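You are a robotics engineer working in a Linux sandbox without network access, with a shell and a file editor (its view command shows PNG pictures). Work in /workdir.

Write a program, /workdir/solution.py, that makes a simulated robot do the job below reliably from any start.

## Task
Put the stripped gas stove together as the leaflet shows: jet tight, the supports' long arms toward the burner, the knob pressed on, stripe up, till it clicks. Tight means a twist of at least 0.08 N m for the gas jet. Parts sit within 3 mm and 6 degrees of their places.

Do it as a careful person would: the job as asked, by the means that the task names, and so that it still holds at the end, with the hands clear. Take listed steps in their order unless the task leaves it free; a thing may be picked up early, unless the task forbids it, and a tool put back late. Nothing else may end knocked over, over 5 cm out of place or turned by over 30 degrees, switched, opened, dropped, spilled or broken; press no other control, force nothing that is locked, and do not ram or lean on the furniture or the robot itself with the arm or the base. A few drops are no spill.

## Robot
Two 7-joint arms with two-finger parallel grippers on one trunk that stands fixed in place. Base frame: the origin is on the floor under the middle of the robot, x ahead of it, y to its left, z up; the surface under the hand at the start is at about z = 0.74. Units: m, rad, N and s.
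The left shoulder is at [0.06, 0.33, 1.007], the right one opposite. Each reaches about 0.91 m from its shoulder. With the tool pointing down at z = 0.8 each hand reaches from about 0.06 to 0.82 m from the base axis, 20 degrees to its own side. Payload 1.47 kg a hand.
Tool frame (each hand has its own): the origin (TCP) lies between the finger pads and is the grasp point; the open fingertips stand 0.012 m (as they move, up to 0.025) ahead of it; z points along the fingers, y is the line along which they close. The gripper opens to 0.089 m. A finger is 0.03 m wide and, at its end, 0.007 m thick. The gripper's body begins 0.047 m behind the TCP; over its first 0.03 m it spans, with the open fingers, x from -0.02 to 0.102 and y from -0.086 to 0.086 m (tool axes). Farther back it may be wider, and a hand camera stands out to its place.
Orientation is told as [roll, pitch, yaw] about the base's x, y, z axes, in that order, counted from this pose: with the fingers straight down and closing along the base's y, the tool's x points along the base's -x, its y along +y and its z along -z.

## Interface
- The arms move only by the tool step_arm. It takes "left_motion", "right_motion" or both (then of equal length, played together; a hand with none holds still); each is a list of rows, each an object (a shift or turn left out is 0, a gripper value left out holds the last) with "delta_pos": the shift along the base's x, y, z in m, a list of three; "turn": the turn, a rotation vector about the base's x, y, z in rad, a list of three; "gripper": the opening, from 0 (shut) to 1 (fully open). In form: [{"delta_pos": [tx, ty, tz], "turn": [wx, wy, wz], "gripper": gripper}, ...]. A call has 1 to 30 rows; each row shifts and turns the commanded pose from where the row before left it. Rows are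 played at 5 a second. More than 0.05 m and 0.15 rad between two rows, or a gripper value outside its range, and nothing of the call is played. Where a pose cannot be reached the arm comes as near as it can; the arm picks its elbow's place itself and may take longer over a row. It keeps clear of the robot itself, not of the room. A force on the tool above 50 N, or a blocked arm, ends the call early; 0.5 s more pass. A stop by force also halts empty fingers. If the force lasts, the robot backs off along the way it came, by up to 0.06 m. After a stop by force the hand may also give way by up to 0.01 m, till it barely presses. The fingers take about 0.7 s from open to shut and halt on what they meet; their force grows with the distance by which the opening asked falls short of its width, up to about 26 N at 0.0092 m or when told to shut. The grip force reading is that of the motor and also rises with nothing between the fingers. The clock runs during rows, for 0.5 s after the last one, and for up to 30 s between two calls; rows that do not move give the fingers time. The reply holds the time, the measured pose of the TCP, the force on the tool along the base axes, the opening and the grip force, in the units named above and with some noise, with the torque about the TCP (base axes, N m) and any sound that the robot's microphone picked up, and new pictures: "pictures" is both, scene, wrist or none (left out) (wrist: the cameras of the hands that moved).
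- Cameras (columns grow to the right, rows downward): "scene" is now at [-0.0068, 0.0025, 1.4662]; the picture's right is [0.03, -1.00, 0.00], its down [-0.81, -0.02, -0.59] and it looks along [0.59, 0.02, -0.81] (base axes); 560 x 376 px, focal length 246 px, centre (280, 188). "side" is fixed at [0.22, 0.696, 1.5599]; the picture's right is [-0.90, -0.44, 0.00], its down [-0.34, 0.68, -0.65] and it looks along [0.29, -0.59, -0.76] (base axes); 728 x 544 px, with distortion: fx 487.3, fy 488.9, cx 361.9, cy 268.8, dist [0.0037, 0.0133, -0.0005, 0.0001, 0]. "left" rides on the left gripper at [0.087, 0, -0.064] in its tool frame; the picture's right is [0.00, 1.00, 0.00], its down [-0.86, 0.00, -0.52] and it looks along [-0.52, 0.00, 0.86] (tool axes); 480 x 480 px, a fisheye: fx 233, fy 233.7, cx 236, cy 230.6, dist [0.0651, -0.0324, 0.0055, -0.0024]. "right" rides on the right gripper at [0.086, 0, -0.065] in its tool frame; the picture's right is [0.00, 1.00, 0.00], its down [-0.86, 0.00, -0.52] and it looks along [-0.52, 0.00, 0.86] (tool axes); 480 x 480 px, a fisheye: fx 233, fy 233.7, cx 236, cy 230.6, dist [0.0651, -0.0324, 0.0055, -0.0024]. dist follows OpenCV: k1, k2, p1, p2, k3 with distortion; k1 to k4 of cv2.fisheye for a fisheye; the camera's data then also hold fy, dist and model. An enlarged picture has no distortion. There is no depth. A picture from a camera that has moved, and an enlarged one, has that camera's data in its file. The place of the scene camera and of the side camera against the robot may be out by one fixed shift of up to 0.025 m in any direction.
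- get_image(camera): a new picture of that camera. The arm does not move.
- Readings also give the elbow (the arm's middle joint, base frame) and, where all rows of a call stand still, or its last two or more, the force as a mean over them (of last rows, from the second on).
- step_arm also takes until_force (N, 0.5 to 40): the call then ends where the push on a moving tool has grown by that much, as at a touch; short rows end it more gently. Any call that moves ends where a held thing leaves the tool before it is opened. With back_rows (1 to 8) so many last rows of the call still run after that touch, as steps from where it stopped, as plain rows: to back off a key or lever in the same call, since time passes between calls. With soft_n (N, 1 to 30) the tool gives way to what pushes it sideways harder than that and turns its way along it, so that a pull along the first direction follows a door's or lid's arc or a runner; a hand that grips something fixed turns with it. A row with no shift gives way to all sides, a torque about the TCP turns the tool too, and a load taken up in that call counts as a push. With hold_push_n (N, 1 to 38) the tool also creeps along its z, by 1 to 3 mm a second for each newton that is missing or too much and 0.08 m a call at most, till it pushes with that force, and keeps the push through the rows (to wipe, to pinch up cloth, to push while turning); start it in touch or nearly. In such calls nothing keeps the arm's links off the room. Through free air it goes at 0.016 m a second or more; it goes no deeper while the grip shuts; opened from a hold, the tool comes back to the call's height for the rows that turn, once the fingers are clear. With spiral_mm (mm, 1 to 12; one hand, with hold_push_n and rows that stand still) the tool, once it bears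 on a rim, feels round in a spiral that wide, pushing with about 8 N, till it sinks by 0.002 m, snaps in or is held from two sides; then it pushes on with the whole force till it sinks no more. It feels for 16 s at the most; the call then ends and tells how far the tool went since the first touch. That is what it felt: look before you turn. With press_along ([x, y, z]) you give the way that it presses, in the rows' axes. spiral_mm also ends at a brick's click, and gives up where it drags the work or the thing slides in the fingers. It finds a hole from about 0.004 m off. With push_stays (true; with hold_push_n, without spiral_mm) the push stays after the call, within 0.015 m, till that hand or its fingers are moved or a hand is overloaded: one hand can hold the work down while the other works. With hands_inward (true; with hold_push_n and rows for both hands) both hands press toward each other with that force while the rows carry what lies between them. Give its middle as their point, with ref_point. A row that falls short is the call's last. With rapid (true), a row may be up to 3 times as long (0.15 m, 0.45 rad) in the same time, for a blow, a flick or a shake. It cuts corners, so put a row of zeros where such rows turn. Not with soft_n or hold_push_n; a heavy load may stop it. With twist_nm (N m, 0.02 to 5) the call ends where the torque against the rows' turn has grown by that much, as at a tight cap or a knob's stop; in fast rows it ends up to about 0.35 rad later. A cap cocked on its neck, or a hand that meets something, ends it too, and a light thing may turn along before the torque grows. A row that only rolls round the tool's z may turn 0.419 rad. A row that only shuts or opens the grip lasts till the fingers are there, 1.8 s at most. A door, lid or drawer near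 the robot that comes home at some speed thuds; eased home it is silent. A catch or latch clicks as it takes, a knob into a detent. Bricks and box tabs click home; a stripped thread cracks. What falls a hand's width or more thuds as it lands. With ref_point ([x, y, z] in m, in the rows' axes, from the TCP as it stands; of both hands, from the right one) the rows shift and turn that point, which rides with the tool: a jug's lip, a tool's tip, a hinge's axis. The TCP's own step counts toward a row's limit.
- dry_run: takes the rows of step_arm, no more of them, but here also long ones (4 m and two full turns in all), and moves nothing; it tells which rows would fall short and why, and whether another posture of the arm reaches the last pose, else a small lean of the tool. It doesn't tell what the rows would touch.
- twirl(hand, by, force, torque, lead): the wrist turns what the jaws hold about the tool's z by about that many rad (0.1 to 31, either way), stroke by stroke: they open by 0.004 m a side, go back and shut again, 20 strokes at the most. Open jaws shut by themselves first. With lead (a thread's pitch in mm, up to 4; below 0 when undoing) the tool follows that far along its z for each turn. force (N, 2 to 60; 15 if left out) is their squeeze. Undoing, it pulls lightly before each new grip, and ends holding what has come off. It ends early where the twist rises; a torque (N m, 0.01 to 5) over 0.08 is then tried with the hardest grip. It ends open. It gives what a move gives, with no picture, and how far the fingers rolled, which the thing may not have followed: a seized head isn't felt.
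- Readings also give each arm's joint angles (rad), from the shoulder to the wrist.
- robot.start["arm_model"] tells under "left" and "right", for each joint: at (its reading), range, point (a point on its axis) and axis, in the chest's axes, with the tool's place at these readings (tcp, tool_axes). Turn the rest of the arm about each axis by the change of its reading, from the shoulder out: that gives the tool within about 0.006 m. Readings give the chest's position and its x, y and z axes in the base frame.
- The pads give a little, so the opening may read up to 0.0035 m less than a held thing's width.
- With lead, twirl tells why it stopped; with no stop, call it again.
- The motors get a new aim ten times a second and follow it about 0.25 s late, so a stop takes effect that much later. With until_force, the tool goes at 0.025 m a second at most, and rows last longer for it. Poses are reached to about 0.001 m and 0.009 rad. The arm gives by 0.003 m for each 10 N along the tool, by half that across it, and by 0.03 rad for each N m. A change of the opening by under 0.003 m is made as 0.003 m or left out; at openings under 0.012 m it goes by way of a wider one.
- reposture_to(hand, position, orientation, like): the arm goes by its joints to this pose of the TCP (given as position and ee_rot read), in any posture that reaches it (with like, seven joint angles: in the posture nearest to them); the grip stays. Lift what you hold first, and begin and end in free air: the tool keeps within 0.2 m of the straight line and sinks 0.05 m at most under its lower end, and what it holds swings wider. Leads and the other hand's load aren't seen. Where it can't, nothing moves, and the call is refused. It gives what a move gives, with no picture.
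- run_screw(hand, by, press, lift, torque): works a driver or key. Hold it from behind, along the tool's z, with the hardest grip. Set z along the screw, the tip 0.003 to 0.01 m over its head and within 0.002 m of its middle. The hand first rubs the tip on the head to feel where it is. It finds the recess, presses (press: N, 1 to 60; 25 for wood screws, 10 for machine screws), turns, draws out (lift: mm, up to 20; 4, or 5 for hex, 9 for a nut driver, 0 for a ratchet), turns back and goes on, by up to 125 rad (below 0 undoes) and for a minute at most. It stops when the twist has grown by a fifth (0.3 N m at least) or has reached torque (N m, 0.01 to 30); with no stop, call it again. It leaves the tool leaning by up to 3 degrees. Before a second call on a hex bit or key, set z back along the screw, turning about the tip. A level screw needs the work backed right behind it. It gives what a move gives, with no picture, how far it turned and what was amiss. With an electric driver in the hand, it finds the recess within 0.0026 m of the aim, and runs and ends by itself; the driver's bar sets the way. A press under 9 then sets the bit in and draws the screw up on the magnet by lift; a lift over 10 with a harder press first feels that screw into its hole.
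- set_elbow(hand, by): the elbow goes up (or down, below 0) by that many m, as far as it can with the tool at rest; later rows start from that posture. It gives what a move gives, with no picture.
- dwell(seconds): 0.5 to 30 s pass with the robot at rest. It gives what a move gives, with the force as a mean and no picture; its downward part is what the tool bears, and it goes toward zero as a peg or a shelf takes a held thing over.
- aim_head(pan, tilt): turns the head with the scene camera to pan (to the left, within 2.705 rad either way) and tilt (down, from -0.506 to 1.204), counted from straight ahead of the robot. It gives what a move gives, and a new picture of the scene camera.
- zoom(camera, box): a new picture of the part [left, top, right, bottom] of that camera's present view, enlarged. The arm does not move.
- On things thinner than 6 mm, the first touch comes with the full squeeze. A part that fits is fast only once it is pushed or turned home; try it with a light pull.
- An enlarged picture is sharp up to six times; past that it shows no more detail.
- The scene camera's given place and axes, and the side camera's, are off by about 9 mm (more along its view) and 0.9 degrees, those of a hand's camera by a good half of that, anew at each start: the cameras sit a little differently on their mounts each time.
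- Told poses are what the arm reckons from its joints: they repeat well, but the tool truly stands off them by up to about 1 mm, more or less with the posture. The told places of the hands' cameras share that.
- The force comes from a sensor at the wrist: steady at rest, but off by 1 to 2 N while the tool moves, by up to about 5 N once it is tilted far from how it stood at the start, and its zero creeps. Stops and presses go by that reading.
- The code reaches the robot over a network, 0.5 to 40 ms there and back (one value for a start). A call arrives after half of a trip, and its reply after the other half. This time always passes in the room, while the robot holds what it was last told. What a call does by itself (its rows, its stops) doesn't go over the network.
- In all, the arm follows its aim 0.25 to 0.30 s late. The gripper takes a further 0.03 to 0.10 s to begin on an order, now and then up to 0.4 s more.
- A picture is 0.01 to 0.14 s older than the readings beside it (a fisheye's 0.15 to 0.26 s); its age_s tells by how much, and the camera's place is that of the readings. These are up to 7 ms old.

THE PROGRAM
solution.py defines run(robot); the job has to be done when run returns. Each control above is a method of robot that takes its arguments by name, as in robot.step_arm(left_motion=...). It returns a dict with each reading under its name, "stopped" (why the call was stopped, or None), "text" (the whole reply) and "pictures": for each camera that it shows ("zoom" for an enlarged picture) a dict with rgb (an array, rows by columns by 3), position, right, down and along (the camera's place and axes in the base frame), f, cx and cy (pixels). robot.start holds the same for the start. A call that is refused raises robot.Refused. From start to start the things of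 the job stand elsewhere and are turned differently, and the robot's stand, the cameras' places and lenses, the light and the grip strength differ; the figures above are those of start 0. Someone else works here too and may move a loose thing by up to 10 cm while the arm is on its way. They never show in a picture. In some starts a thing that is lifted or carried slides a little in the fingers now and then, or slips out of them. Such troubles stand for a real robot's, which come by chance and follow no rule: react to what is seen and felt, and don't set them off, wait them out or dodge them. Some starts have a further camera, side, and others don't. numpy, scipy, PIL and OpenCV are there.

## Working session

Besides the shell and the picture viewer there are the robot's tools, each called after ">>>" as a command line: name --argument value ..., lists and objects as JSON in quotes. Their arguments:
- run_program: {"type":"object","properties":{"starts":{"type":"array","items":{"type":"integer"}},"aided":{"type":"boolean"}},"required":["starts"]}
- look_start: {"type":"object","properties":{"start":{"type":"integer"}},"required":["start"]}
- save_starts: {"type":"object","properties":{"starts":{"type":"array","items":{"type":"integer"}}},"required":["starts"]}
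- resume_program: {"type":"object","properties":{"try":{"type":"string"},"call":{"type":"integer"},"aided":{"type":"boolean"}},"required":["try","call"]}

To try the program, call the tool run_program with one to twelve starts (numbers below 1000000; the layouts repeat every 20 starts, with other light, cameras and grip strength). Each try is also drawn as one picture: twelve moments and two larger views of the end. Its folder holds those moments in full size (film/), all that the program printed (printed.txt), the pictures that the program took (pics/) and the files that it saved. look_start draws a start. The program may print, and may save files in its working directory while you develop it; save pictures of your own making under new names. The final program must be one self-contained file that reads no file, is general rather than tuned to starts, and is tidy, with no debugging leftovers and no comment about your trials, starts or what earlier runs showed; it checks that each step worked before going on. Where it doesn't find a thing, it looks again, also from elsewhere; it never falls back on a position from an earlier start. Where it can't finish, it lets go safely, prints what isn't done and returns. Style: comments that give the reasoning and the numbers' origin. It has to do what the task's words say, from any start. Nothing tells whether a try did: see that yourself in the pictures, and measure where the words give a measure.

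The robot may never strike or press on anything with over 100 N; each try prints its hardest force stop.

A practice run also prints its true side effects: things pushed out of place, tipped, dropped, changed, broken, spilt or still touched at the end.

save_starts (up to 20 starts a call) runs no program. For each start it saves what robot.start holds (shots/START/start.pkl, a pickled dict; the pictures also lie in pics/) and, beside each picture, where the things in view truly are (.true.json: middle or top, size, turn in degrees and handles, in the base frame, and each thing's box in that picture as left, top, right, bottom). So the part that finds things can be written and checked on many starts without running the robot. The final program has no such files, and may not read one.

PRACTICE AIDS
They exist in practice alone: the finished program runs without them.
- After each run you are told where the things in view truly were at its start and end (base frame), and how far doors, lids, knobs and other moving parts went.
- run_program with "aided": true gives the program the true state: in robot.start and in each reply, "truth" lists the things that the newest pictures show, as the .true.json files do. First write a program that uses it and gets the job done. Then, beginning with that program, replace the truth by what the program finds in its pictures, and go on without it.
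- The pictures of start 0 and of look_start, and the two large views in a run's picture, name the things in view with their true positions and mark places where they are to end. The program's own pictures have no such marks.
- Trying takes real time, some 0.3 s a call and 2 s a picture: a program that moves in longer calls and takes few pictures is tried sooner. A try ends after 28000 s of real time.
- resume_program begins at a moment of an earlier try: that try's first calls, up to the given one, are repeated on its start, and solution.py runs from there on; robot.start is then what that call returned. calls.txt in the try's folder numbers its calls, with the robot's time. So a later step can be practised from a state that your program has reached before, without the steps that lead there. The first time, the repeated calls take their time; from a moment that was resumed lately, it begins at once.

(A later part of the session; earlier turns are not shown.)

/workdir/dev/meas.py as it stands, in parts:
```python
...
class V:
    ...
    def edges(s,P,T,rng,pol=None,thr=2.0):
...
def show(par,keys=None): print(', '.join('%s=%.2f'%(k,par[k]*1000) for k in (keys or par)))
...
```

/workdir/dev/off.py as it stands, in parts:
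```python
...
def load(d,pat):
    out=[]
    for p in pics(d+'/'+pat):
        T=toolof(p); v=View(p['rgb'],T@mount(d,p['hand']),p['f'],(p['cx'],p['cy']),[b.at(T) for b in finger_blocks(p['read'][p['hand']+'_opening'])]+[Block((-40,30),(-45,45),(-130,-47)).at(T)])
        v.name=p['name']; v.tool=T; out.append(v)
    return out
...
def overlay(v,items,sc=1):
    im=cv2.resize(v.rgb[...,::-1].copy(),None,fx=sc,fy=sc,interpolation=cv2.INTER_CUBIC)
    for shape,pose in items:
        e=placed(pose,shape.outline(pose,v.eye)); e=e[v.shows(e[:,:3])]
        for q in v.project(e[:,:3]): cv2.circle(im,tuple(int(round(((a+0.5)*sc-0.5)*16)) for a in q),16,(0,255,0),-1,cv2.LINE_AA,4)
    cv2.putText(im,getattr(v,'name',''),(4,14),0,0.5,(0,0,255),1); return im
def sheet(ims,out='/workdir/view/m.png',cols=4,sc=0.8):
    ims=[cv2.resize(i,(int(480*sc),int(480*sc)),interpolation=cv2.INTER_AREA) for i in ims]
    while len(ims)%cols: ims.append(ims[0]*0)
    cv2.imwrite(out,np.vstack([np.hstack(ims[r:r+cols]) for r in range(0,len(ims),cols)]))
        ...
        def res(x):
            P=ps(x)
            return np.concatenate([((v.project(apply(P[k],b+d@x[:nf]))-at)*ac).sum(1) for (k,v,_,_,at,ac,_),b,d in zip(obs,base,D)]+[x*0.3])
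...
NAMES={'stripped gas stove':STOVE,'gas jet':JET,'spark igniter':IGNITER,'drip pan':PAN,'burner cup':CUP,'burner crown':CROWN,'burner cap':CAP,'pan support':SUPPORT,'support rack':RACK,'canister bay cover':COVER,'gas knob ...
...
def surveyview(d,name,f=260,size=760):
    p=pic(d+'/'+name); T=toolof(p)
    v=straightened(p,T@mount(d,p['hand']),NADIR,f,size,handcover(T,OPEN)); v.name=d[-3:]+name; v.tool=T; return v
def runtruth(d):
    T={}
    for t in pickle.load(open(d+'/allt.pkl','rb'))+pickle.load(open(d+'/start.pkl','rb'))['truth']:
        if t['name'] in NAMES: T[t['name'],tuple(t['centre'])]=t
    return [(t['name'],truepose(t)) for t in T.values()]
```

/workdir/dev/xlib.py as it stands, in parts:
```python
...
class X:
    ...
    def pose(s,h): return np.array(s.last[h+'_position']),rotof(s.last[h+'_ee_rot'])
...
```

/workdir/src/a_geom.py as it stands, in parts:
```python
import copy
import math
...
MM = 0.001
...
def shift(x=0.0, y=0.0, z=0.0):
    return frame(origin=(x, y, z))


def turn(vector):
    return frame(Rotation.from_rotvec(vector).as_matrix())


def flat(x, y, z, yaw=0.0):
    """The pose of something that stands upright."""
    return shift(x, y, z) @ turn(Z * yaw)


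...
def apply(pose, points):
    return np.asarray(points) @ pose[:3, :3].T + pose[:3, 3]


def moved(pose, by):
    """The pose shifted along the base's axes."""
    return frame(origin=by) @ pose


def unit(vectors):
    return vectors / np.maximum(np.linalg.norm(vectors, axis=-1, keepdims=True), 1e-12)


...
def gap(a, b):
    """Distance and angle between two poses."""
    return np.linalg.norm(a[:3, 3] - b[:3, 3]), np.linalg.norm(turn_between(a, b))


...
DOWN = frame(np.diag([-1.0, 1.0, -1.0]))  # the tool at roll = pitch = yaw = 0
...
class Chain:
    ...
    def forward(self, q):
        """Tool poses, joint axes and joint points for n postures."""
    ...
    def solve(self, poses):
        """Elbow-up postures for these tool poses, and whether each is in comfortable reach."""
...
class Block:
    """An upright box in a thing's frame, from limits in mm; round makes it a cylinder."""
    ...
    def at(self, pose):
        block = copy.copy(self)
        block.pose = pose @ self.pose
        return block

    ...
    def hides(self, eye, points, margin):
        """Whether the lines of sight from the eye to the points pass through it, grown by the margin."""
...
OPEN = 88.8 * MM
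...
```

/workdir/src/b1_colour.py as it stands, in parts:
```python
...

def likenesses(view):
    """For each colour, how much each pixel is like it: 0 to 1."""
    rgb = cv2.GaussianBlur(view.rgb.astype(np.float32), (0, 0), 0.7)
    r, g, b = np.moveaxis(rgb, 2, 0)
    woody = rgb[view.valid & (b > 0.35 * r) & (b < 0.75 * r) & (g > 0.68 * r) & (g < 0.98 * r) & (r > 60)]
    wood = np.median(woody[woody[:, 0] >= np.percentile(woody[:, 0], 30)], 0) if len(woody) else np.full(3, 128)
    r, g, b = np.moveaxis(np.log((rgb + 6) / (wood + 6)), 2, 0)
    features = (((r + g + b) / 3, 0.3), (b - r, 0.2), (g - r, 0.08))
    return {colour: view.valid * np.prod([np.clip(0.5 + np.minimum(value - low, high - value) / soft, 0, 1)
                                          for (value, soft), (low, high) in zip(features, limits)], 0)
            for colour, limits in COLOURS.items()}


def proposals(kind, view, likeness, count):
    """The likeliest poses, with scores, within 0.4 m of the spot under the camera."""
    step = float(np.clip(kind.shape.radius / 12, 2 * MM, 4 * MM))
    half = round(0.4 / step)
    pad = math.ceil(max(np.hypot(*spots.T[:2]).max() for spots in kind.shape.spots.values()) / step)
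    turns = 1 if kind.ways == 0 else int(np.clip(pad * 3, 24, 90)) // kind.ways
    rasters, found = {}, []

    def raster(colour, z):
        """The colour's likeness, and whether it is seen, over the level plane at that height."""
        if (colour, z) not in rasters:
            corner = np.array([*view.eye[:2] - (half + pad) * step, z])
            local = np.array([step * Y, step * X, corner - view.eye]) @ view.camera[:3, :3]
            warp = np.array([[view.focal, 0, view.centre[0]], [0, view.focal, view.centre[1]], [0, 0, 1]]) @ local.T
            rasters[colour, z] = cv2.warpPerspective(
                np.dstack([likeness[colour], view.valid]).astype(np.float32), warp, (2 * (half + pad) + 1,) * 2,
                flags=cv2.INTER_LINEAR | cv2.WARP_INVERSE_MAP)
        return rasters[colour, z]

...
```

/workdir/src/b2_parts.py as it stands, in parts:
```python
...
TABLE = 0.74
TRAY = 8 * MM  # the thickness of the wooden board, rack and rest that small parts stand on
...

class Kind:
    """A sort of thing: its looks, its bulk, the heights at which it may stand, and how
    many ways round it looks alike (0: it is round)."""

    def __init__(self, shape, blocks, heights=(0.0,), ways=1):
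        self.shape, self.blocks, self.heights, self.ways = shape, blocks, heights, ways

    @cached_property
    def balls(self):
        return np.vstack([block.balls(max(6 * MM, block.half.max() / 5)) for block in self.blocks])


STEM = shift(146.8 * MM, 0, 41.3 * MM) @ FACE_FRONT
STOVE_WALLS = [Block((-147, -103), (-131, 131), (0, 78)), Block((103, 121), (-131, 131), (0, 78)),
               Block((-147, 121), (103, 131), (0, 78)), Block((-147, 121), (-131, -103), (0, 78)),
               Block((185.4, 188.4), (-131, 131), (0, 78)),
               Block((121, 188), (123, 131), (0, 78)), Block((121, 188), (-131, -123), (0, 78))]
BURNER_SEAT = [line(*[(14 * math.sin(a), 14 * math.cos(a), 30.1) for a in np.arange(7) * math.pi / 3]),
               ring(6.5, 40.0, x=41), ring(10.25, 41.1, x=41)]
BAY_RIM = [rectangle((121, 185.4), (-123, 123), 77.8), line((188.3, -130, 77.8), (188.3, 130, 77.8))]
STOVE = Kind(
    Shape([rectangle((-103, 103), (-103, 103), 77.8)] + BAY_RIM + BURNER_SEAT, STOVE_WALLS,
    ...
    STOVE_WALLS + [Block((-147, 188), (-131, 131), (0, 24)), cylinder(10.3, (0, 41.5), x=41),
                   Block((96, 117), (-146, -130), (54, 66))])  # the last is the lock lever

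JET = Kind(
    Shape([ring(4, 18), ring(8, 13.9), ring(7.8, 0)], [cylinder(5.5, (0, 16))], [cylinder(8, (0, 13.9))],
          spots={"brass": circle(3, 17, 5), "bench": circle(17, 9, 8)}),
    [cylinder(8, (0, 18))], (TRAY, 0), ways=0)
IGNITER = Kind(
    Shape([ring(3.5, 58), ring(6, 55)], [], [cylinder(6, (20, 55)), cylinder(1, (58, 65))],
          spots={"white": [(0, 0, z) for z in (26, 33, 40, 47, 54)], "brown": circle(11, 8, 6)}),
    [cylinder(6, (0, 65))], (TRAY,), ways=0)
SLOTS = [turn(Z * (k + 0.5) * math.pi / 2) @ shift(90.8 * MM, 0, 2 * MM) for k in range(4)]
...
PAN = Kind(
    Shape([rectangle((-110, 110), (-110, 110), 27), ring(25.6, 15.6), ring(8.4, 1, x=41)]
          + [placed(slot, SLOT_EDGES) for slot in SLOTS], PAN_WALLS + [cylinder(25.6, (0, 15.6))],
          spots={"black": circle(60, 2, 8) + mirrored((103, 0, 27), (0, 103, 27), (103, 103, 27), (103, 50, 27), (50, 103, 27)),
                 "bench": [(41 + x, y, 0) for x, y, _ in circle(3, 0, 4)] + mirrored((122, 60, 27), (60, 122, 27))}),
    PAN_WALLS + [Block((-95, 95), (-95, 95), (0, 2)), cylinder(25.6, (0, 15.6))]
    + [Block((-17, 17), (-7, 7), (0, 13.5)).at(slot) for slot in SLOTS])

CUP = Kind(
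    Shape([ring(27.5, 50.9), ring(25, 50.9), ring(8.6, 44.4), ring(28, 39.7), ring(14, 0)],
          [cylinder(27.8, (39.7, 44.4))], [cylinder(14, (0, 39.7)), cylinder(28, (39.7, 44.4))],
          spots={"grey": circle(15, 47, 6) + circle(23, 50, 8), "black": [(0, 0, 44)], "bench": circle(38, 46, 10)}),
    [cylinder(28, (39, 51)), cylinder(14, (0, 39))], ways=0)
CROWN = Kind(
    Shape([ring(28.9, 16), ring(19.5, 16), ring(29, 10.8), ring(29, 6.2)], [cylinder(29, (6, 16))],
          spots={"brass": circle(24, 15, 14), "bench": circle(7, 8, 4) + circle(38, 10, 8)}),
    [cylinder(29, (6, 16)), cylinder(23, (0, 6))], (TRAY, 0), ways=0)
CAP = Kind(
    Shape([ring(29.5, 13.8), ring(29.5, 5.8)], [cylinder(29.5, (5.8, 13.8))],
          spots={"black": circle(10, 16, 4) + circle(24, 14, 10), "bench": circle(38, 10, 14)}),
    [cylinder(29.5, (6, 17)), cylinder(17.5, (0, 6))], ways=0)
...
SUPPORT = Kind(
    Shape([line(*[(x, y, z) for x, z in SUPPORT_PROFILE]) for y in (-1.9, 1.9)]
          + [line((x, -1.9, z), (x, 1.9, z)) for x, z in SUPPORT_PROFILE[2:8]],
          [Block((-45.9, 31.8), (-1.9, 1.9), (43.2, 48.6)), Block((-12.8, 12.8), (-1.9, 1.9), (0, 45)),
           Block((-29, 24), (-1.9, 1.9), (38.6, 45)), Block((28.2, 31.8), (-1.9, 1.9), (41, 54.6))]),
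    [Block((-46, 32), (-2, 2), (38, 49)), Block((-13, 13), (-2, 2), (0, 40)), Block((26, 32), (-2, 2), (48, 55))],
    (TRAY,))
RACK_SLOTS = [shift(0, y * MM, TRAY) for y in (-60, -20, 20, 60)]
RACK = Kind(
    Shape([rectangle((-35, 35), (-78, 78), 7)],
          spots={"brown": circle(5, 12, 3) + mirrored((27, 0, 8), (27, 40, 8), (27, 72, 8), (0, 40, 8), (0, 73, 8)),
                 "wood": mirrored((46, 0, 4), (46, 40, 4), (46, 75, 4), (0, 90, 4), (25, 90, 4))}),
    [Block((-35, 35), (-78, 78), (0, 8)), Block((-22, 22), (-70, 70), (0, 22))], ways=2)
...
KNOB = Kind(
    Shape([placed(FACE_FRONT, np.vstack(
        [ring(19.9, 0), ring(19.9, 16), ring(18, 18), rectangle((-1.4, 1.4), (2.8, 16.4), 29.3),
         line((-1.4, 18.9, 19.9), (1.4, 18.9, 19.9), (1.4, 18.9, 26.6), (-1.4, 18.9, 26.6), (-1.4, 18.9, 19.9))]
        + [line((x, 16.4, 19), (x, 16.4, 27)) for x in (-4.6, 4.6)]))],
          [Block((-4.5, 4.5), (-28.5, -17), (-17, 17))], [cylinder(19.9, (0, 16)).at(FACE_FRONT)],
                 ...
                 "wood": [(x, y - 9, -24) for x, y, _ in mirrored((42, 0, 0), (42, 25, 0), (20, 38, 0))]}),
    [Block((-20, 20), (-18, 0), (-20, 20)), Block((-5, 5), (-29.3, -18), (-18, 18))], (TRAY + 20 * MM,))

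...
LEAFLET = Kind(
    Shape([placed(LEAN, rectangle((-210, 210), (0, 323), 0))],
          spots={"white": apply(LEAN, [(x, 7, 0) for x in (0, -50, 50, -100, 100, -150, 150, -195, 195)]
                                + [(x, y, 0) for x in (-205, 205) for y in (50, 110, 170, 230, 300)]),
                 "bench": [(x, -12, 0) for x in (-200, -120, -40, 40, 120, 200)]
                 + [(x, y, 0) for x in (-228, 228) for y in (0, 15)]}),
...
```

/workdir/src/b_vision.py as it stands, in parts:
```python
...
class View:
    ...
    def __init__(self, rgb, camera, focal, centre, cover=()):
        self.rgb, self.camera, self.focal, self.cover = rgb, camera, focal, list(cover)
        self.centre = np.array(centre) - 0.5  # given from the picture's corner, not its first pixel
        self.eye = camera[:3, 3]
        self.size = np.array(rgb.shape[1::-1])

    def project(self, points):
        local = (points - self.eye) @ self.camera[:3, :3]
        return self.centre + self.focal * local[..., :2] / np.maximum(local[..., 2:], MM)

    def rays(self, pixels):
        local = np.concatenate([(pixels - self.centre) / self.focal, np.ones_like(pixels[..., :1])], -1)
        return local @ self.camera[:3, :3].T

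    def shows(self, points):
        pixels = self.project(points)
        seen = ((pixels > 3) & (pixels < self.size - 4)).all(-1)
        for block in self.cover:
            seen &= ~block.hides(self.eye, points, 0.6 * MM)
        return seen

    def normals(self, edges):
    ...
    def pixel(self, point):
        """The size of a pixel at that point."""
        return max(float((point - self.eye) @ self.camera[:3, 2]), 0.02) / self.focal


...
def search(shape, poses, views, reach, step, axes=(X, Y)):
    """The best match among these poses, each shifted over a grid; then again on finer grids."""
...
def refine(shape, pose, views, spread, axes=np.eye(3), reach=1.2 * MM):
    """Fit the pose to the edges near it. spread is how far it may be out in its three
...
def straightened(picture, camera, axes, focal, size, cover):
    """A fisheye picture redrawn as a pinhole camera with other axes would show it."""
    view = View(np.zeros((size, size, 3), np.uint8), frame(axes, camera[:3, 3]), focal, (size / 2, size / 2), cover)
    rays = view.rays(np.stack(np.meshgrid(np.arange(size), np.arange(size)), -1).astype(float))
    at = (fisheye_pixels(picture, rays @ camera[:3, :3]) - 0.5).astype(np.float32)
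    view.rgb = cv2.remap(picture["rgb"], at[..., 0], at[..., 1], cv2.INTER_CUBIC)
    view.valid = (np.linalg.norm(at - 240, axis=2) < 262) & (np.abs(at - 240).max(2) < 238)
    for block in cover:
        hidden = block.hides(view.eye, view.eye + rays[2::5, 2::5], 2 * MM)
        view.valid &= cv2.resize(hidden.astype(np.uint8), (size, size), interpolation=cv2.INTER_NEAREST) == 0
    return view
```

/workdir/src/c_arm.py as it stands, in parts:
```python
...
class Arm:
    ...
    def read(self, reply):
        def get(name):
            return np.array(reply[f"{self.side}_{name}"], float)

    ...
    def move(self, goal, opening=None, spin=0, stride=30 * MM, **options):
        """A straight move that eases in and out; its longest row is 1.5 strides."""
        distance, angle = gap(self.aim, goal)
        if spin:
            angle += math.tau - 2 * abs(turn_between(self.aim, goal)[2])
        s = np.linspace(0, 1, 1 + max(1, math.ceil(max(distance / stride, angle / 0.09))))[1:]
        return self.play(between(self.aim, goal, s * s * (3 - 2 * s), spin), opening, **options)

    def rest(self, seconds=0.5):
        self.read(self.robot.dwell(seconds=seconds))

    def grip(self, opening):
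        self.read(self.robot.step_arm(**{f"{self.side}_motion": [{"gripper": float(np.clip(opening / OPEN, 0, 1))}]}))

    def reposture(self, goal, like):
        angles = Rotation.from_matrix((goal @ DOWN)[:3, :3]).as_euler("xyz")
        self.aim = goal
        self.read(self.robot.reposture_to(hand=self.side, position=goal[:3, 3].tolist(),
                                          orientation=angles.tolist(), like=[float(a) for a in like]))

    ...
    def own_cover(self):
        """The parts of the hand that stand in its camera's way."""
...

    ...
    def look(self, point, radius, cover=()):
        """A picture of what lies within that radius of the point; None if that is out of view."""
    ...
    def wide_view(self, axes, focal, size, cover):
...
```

```bash
cd /workdir; export OMP_NUM_THREADS=1; cat > dev/t11.py <<'E'
exec(open('/workdir/dev/off.py').read())
FL=[5*MM,5*MM,0.1*MM,1e-4,1e-4,0.1]
def fit(kind,pose,views,slack,yaws):
    px=max(v.pixel(pose[:3,3]) for v in views)
    p=search(kind.shape,[pose@turn(Z*a) for a in yaws],views,slack,max(2*px,slack/6))
    return refine(kind.shape,p,views,FL,reach=max(1.2*MM,3*px))
ims=[]
for s in range(100,110):
    d='/workdir/runs/009_start%d'%s; T=runtruth(d)
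    for n in ('stripped gas stove','leaflet'):
      out=[]
      for nm in('sv_left0','sv_left3','sv_left2','sv_right3','sv_right1'):
        v=surveyview(d,nm); lk=likenesses(v); kind=NAMES[n]
        tp=[p for m,p in T if m==n]; tp=tp[0] if tp else np.eye(4)
        R=[]
        for sc,p in proposals(kind,v,lk,3):
            if sc<0.3: continue
            yaws=[a+b for a in ((0,) if kind is LEAFLET else np.arange(4)*math.pi/2) for b in (-0.1,-0.05,0,0.05,0.1)]
            p,sh=fit(kind,p,[v],0.03 if kind is LEAFLET else 0.015,yaws); R.append((sh,sc,p))
        R.sort(key=lambda r:-r[0]*r[1])
        out.append(' '.join('%.2f*%.2f(%d)'%(sh,sc,gap(p,tp)[0]*1e3+gap(p,tp)[1]*100) for sh,sc,p in R[:2]))
        if kind is LEAFLET and s in(100,104,109) and nm!='sv_left0': ims.append(overlay(v,[(kind.shape,r[2]) for r in R[:1]]))
      print(s,n[:4],' | '.join(out))
sheet(ims,sc=0.9)
E
time python3 dev/t11.py
```

```text
100 stri 0.76*0.38(1) | 0.85*1.00(1) | 0.81*1.00(0) | 0.83*1.00(0) | 0.79*0.89(1)
100 leaf 0.61*0.63(606) 0.52*0.62(779) | 0.51*0.60(758) 0.52*0.58(777) | 0.73*1.00(3) 0.28*0.68(305) | 0.94*0.62(7) 0.63*0.61(781) | 0.70*0.65(20) 0.40*0.62(191)
101 stri 0.87*1.00(0) | 0.90*1.00(0) 0.24*0.32(332) | 0.84*1.00(1) | 0.87*1.00(2) 0.27*0.38(390) | 
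101 leaf 0.69*0.65(32) 0.47*0.74(599) | 0.74*0.71(31) 0.47*0.58(153) | 0.56*0.99(3) 0.27*0.70(301) | 0.81*0.66(33) 0.47*0.63(708) | 0.61*0.63(986) 0.47*0.60(653)
102 stri 0.84*1.00(1) 0.28*0.36(115) | 0.89*1.00(0) 0.20*0.32(253) | 0.84*1.00(1) | 0.82*1.00(0) | 
102 leaf 1.00*0.79(16) 0.39*0.69(763) | 0.94*0.92(6) 0.35*0.58(411) | 0.70*1.00(2) 0.22*0.73(235) | 0.89*0.79(12) 0.35*0.59(391) | 0.57*0.71(30) 0.44*0.63(873)
103 stri 0.77*1.00(1) | 0.82*1.00(0) | 0.79*0.81(0) | 0.82*1.00(1) | 
103 leaf 0.84*0.79(13) 0.49*0.64(746) | 0.88*0.86(7) 0.56*0.58(776) | 0.76*1.00(4) 0.48*0.68(173) | 0.84*0.71(6) 0.50*0.60(886) | 0.44*0.56(636) 0.36*0.62(1022)
104 stri 0.75*0.95(0) | 0.87*1.00(1) | 0.84*1.00(0) | 0.85*1.00(1) | 
104 leaf 0.54*0.64(1170) 0.49*0.67(1048) | 0.51*0.67(1008) 0.38*0.67(1002) | 0.74*0.99(1318) 0.67*0.72(1056) | 0.51*0.71(1118) 0.34*0.67(1010) | 0.71*0.66(1318) 0.36*0.59(1245)
105 stri 0.78*1.00(0) 0.15*0.34(308) | 0.88*1.00(0) | 0.85*1.00(0) | 0.78*1.00(0) | 
105 leaf 0.89*0.68(16) 0.69*0.65(643) | 0.91*0.77(5) 0.45*0.59(871) | 0.61*1.00(13) 0.62*0.69(477) | 0.75*0.65(12) 0.49*0.61(1013) | 0.53*0.75(906) 0.00*0.70(914)
106 stri 0.85*1.00(1) | 0.89*1.00(1) 0.22*0.32(339) | 0.88*0.93(1) | 0.80*1.00(0) | 
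106 leaf 0.91*0.71(13) 0.58*0.76(632) | 0.91*0.85(11) 0.50*0.64(813) | 0.81*1.00(3) 0.00*0.71(238) | 0.67*0.66(4) 0.59*0.63(824) | 0.80*0.71(983) 0.27*0.63(508)
107 stri 0.91*1.00(1) 0.16*0.31(239) | 0.91*1.00(0) | 0.81*1.00(0) | 0.85*1.00(3) | 
107 leaf 0.82*0.79(14) 0.43*0.73(618) | 0.86*0.85(11) 0.54*0.60(793) | 0.69*1.00(4) 0.33*0.67(236) | 0.76*0.79(14) 0.41*0.59(439) | 0.56*0.61(988) 0.53*0.62(934)
108 stri 0.85*1.00(2) | 0.89*1.00(1) | 0.85*0.93(1) | 0.83*1.00(2) | 
108 leaf 0.72*0.79(7) 0.55*0.66(609) | 0.92*0.92(16) 0.48*0.57(794) | 0.50*0.98(1) 0.33*0.73(314) | 0.68*0.79(8) 0.43*0.62(381) | 0.46*0.66(568) 0.47*0.60(692)
109 stri 0.76*0.99(1) 0.37*0.40(398) | 0.80*1.00(1) | 0.85*0.88(1) 0.29*0.30(119) | 0.92*1.00(1) | 
109 leaf 0.58*0.67(766) 0.34*0.68(779) | 0.49*0.63(812) 0.37*0.68(797) | 0.75*0.99(7) 0.46*0.68(174) | 0.51*0.62(1059) 0.47*0.67(808) | 0.56*0.59(997) 0.28*0.56(895)
real	0m34.991s
user	0m34.930s
sys	0m1.037s
```

View /workdir/view/m.png

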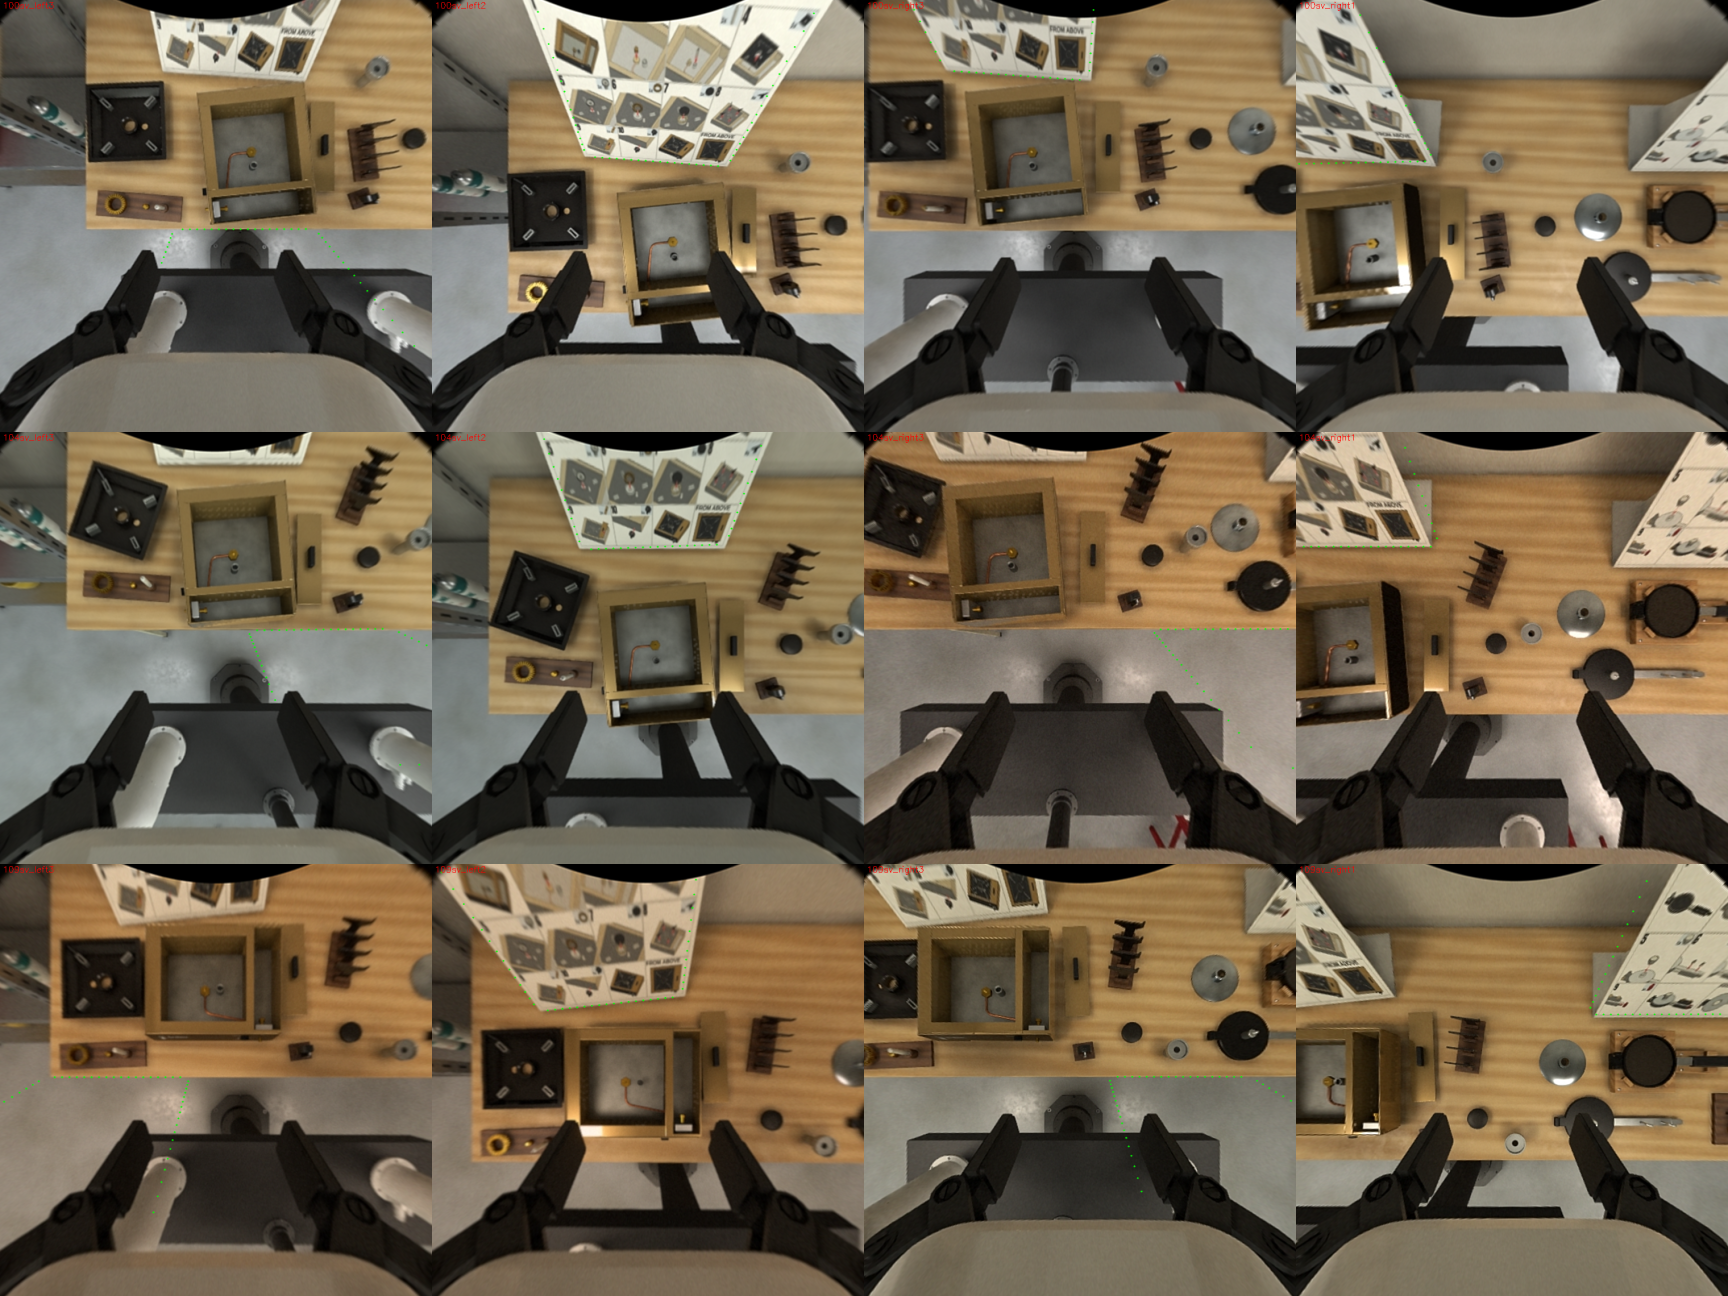

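```bash
cd /workdir; export OMP_NUM_THREADS=1; cat > dev/t12.py <<'E'
exec(open('/workdir/dev/off.py').read())
FL=[5*MM,5*MM,0.1*MM,1e-4,1e-4,0.1]
def fit(kind,poses,views,slack):
    px=max(v.pixel(poses[0][:3,3]) for v in views)
    p=search(kind.shape,poses,views,slack,max(2*px,slack/8))
    return refine(kind.shape,p,views,FL,reach=max(1.2*MM,3*px))
short={n.split()[-1]:n for n in NAMES}; res={}; rng=np.random.default_rng(0); ims=[]
for s in range(100,110):
    d='/workdir/runs/009_start%d'%s; T=runtruth(d)
    for v in load(d,'zm_*'):
        n=short[v.name.split('_')[-1]]; kind=NAMES[n]; tp=[p for m,p in T if m==n][0]
        if not v.shows(apply(tp,kind.shape.edges[:,:3])).mean()>0.85: continue
        g=moved(tp,[*rng.normal(0,0.003,2),0])@turn(Z*rng.normal()*0.05)
        ys=[0] if kind.ways==0 else [a+b for a in ({PAN:np.arange(4)*math.pi/2,KNOB:(0,math.pi)}.get(kind,(0,))) for b in np.arange(-3,4)*min(0.1,4*MM/kind.shape.radius)]
        p,sh=fit(kind,[g@turn(Z*a) for a in ys],[v],0.02)
        e=gap(p,tp); r=res.setdefault(n,[[],[],[]]); r[0].append(sh); r[1].append(e[0]*1e3+(e[1]*50 if kind.ways else 0))
        if r[1][-1]>3 or sh<0.5: ims.append(overlay(v,[(kind.shape,p)]))
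        for m,k2 in NAMES.items():
            if k2 in(JET,IGNITER,CUP,CROWN,CAP,KNOB) and k2 is not kind and rng.random()<0.3:
                res.setdefault(m,[[],[],[]])[2].append((fit(k2,[flat(*g[:2,3],TABLE+k2.heights[0])],[v],0.02)[1],n.split()[-1]))
        if kind is RACK:
            for slot in RACK_SLOTS:
                q,sh=fit(SUPPORT,[p@slot@turn(Z*a) for a in(0,math.pi)],[v],0.004)
                r=res.setdefault('pan support',[[],[],[]]); r[0].append(sh); r[1].append(min(gap(q,t)[0]*1e3+gap(q,t)[1]*50 for m,t in T if m=='pan support'))
for n,r in res.items():
    print(n,len(r[0]),'share',np.percentile(r[0],[0,10,50]),'err',np.percentile(r[1],[50,90,100]),'false',[(round(a,2),b) for a,b in sorted(r[2])[-4:]])
sheet(ims[:16],sc=0.7); print(len(ims))
E
time python3 dev/t12.py
```

```text
burner crown 11 share [0.6  0.66 0.69] err [0.88 1.37 1.5 ] false [(np.float64(0.52), 'cap'), (np.float64(0.6), 'pan'), (np.float64(0.64), 'cap'), (np.float64(0.67), 'cap')]
gas jet 12 share [0.88 0.89 0.93] err [0.6  1.25 2.13] false [(np.float64(0.6), 'cup'), (np.float64(0.63), 'cup'), (np.float64(0.65), 'igniter'), (np.float64(0.72), 'igniter')]
spark igniter 15 share [0.77 0.84 0.88] err [0.88 1.77 2.  ] false [(np.float64(0.51), 'pan'), (np.float64(0.57), 'rack'), (np.float64(0.58), 'cover'), (np.float64(0.65), 'cover')]
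gas knob 21 share [0.54 0.6  0.66] err [1.75 2.29 5.36] false [(np.float64(0.45), 'cover'), (np.float64(0.49), 'cover'), (np.float64(0.49), 'cover'), (np.float64(0.5), 'cover')]
burner cup 17 share [0.8  0.84 0.87] err [0.83 1.87 2.39] false [(np.float64(0.43), 'pan'), (np.float64(0.44), 'cap'), (np.float64(0.47), 'pan'), (np.float64(0.57), 'pan')]
drip pan 19 share [0.89 0.9  0.93] err [1.05 1.71 2.53] false []
burner cap 24 share [0.85 0.9  0.96] err [1.07 2.24 2.39] false [(np.float64(0.66), 'crown'), (np.float64(0.67), 'cup'), (np.float64(0.69), 'pan'), (np.float64(0.71), 'cup')]
canister bay cover 29 share [0.71 0.74 0.9 ] err [1.39 2.52 4.13] false []
support rack 23 share [0.54 0.65 0.8 ] err [ 1.94  7.36 12.37] false []
pan support 92 share [0.22 0.49 0.78] err [ 1.23  2.47 14.72] false []
8
real	0m18.844s
user	0m18.515s
sys	0m0.431s
```

View /workdir/view/m.png

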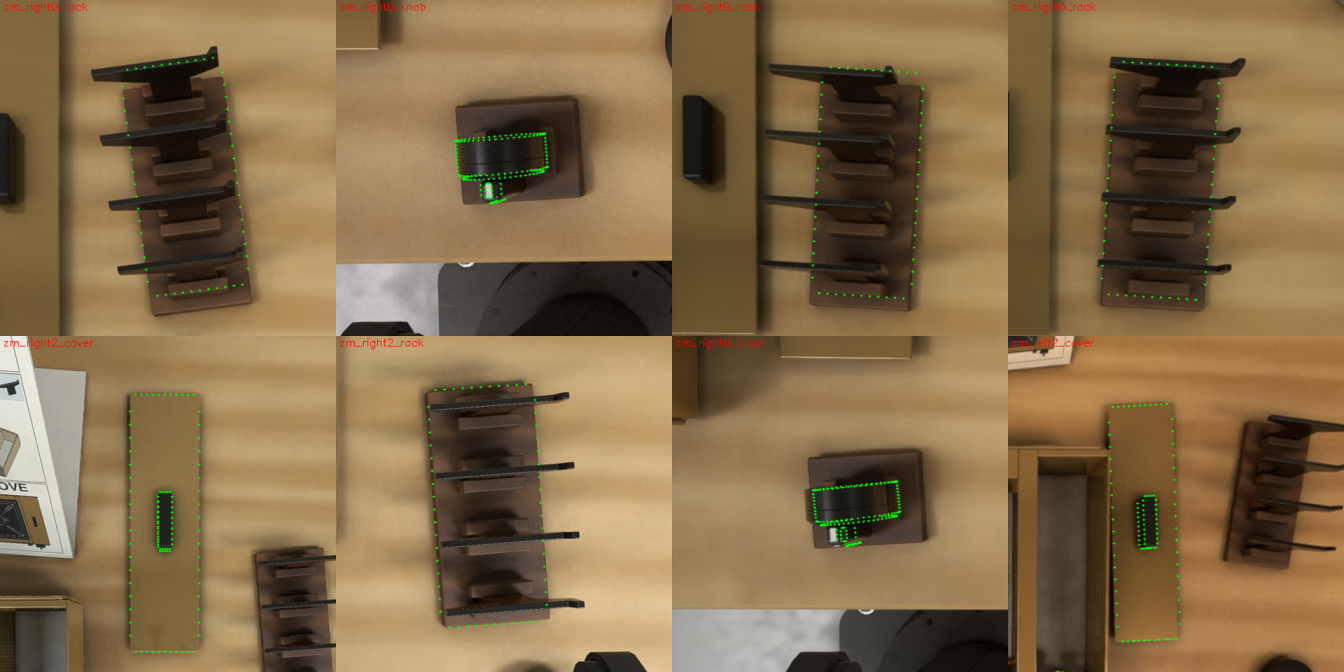

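```bash
cd /workdir; python3 - <<'E'
s=open('src/b_vision.py').read()
s=s.replace('''        self.size = np.array(rgb.shape[1::-1])

''','''        self.size = np.array(rgb.shape[1::-1])
        self.valid = np.ones(rgb.shape[:2], bool)

    def unhidden(self, blocks):
        """The pixels that show something, and none of these blocks."""
        pixels = np.stack(np.meshgrid(*[np.arange(2, n, 4.0) for n in self.size]), -1)
        ends, hidden = self.eye + self.rays(pixels), np.zeros(pixels.shape[:2], bool)
        for block in blocks:
            hidden |= block.hides(self.eye, ends, 2 * MM)
        return self.valid & (cv2.resize(hidden.astype(np.uint8), self.valid.shape[::-1], interpolation=cv2.INTER_NEAREST) == 0)

''')
s=s.replace('''        for block in self.cover:
            seen &= ~block.hides(self.eye, points, 0.6 * MM)
        return seen
''','''        columns, rows = (pixels * seen[:, None]).astype(int).T
        seen &= self.valid[rows, columns]
        for block in self.cover:
            seen &= ~block.hides(self.eye, points, 0.6 * MM)
        return seen
''')
s=s[:s.index('''    for block in cover:
        hidden = block.hides(view.eye, view.eye + rays''')]+'    return view\n'
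open('src/b_vision.py','w').write(s)

s=open('src/b1_colour.py').read()
s=s.replace('''def likenesses(view):''','''def likenesses(view):''').replace("{colour: view.valid * np.prod(","{colour: np.prod(")
s=s.replace('''def proposals(kind, view, likeness, count):
    """The likeliest poses, with scores, within 0.4 m of the spot under the camera."""''','''def proposals(kind, view, likeness, free, count):
    """The likeliest poses, with scores, among the free pixels within 0.4 m of the spot under the camera."""''')
s=s.replace("np.dstack([likeness[colour], view.valid])","np.dstack([likeness[colour] * free, free])")
open('src/b1_colour.py','w').write(s)

s=open('src/b2_parts.py').read()
old=s[s.index('class Kind:'):s.index('STEM =')]
new='''class Kind:
    """A sort of thing: its looks, its bulk, the heights at which it may stand, how many
    ways round it is the same (0: it is round), and how many its colours alone can't tell apart."""

    def __init__(self, shape, blocks, heights=(0.0,), ways=1, guises=1):
        self.shape, self.blocks, self.heights, self.ways, self.guises = shape, blocks, heights, ways, guises

    @cached_property
    def balls(self):
        return np.vstack([block.balls(max(6 * MM, block.half.max() / 5)) for block in self.blocks])

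    def turns(self, slack, guises=1):
        """Turns to try in a search: as far as the slack goes at its rim, in steps of 3 mm there."""
        if self.ways == 0:
            return [np.eye(4)]
        step = min(0.1, 3 * MM / self.shape.radius)
        count = min(4, math.ceil(slack / (3 * MM)))
        return [turn(Z * (math.tau * i / guises + step * k)) for i in range(guises) for k in range(-count, count + 1)]


'''
s=s.replace(old,new)
s=s.replace("Block((96, 117), (-146, -130), (54, 66))])  # the last is the lock lever","Block((96, 117), (-146, -130), (54, 66))], guises=4)  # the last block is the lock lever")
s=s.replace("(0, 13.5)).at(slot) for slot in SLOTS])","(0, 13.5)).at(slot) for slot in SLOTS], guises=4)")
s=s.replace("(26, 32), (-2, 2), (48, 55))],\n    (TRAY,))","(26, 32), (-2, 2), (48, 55))],\n    (TRAY,), guises=2)")
s=s.replace("(-18, 18))], (TRAY + 20 * MM,))","(-18, 18))], (TRAY + 20 * MM,), guises=2)")
open('src/b2_parts.py','w').write(s)
E
cat > src/d_bench.py <<'E'


# ---------------------------------------------------------------------------
# The bench: where the things are, how they are found, and how a hand gets about.
# ---------------------------------------------------------------------------

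class Stuck(Exception):
    """A step can't be finished."""


class Thing:
    def __init__(self, name, kind):
        self.name, self.kind = name, kind
        self.pose = None  # not known yet
        self.score = 0.0  # how well it was recognised
        self.fitted = False  # whether it belongs to the assembled stove

    def blocks(self):
        return [] if self.pose is None else [block.at(self.pose) for block in self.kind.blocks]


NADIR = np.array([-Y, -X, -Z]).T
# Where a hand stands to look over the bench, 75 mm above the leaflet's top. The first
# stations cover what the arms can reach; the others are for what those didn't show.
STATIONS = (("left", 0.5, 0.16), ("left", 0.33, 0.46), ("right", 0.33, -0.17), ("right", 0.56, -0.15),
            ("left", 0.33, 0.14), ("left", 0.55, 0.42), ("right", 0.42, -0.38), ("right", 0.58, 0.0),
            ("left", 0.62, 0.24), ("left", 0.28, 0.55), ("right", 0.28, 0.0), ("right", 0.64, -0.3))
STANDING = [5 * MM, 5 * MM, 0.2 * MM, 0.001, 0.001, 0.1]  # how the pose of a thing that stands may be out
FOUND = 0.45  # bare wood matches under a third of an outline, the right thing over half


def station(x, y):
    """The tool leans forward by the camera's own 30 degrees, so that it looks straight down."""
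    return shift(x, y, 1.08) @ turn(-Y * math.pi / 6) @ turn(Z * math.pi) @ DOWN


def parked(side):
    return station(0.3, 0.5 if side == "left" else -0.45)


def raised(pose, height, shoulder, pull):
    """The pose lifted to that height and drawn in toward the shoulder."""
    inward = unit((shoulder - pose[:3, 3]) * [1, 1, 0])
    return moved(pose, Z * max(0, height - pose[2, 3]) + inward * pull)


class Bench:
    def __init__(self, robot):
        self.arms = {side: Arm(robot, side) for side in ("left", "right")}
        self.things = []

    def add(self, name, kind):
        self.things.append(Thing(name, kind))
        return self.things[-1]

    def other(self, arm):
        return self.arms["left" if arm.side == "right" else "right"]

    def blocks(self, *but):
        return [block for thing in self.things if thing not in but for block in thing.blocks()]

    # -- Getting about ------------------------------------------------------

    def wake(self):
        """Both arms go to the sides, elbows up, and each camera finds its true place on its hand."""
        for arm in (self.arms["right"], self.arms["left"]):
            arm.reposture(parked(arm.side), arm.chain.solve([parked(arm.side)])[0][0])
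        for arm in self.arms.values():
            arm.grip(OPEN)

    def route(self, arm, goal):
        """Postures on a way to the goal that goes up, across and down, with room all along."""
        balls, blocks = arm.balls(), self.blocks(arm.load) + [HAND_BOX.at(self.other(arm).pose)]
        hang = arm.pose[2, 3] - apply(arm.pose, balls[:, :3])[:, 2].min()
        best = (-np.inf, None)
        for over, pull in itertools.product((0.13, 0.2, 0.3), (0, 0.04, 0.12)):
            corners = [raised(pose, TABLE + over + hang, arm.chain.shoulder, pull) for pose in (arm.aim, goal)]
            q, reached = arm.chain.solve([arm.aim, *corners, goal])
            if reached[1:].all():
                legs = [np.linspace(a, b, 2 + int(np.abs(b - a).max() / 0.04)) for a, b in zip(q, q[1:])]
                room = arm.room(np.vstack(legs), balls, blocks).min(1)
                spare = room.min() - min(20 * MM, room[0] - 2 * MM, room[-1] - 2 * MM)
                if spare >= 0:
                    return legs
                best = max(best, (room.min(), legs), key=lambda entry: entry[0])
        if best[0] < 3 * MM:
            raise Stuck(f"the {arm.side} hand has no free way")
        return best[1]

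    def travel(self, arm, goal):
        other = self.other(arm)
        if gap(other.aim, parked(other.side))[0] > 0.01 and gap(goal, parked(arm.side))[0] > 0.01:
            self.travel(other, parked(other.side))
        distance, angle = gap(arm.aim, goal)
        if distance < 0.03 and angle < 0.3:
            arm.move(goal)
        else:
            up, across, down = self.route(arm, goal)
            arm.follow(np.vstack([up, across]))
            # Along rows the arm picks its own elbow; up here there is room to set it back.
            if not arm.reply["stopped"] and np.abs(arm.joints - down[0]).max() > 0.35:
                arm.reposture(arm.chain.forward(down[:1])[0][0], down[0])
            if not arm.reply["stopped"]:
                arm.follow(down, goal)
        if arm.reply["stopped"] or gap(arm.pose, goal)[0] > 5 * MM:
            raise Stuck(f"the {arm.side} hand didn't get there: {arm.reply['stopped']}")
        arm.rest()

    # -- Seeing -------------------------------------------------------------

    def fit(self, arm, thing, pose, slack, guises=1):
        """Match the thing, near that pose, to new pictures. Returns its pose and the share that matched."""
        shape, cover = thing.kind.shape, self.blocks(thing)
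        views = [arm.look(apply(pose, shape.middle), shape.radius + slack + 3 * MM, cover)]
        if views[0] is not None and shape.radius > 0.1 and thing.kind is not LEAFLET:
            views.append(arm.look(apply(pose, shape.middle * Z), 0.06, cover))  # the middle, sharp
        views = [view for view in views if view is not None]
        if not views:
            return pose, 0.0
        pixel = views[0].pixel(pose[:3, 3])
        pose = search(shape, [pose @ t for t in thing.kind.turns(slack, guises)], views, slack, max(2 * pixel, slack / 8))
        return refine(shape, pose, views, STANDING, reach=max(1.2 * MM, 3 * pixel))

    def scan(self, arm, wanted):
        """Look for these things from where the hand stands; each keeps its best match so far."""
        view = arm.wide_view(NADIR, 260, 760, arm.own_cover())
        likeness = likenesses(view)
        for thing in wanted:
            free = view.unhidden(view.cover + self.blocks(thing, *[t for t in self.things if t.score < 0.5]))
            for colour, pose in proposals(thing.kind, view, likeness, free, 3):
                if colour > max(thing.score + 0.2, 0.85 if thing.kind is LEAFLET else 0.5):
                    pose, share = self.fit(arm, thing, pose, 0.02, thing.kind.guises)
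                    if share > FOUND and colour * share > thing.score:
                        thing.pose, thing.score = pose, colour * share
E
sed -i 's/^import copy$/import copy\nimport itertools/' src/a_geom.py; grep -n "def hand_balls" -B3 src/a_geom.py
```

```text
236-PALM = Block((-40, 32), (-48, 48), (-130, -47))  # the part of the body that the camera sees
237-
238-
239:def hand_balls(opening):
```

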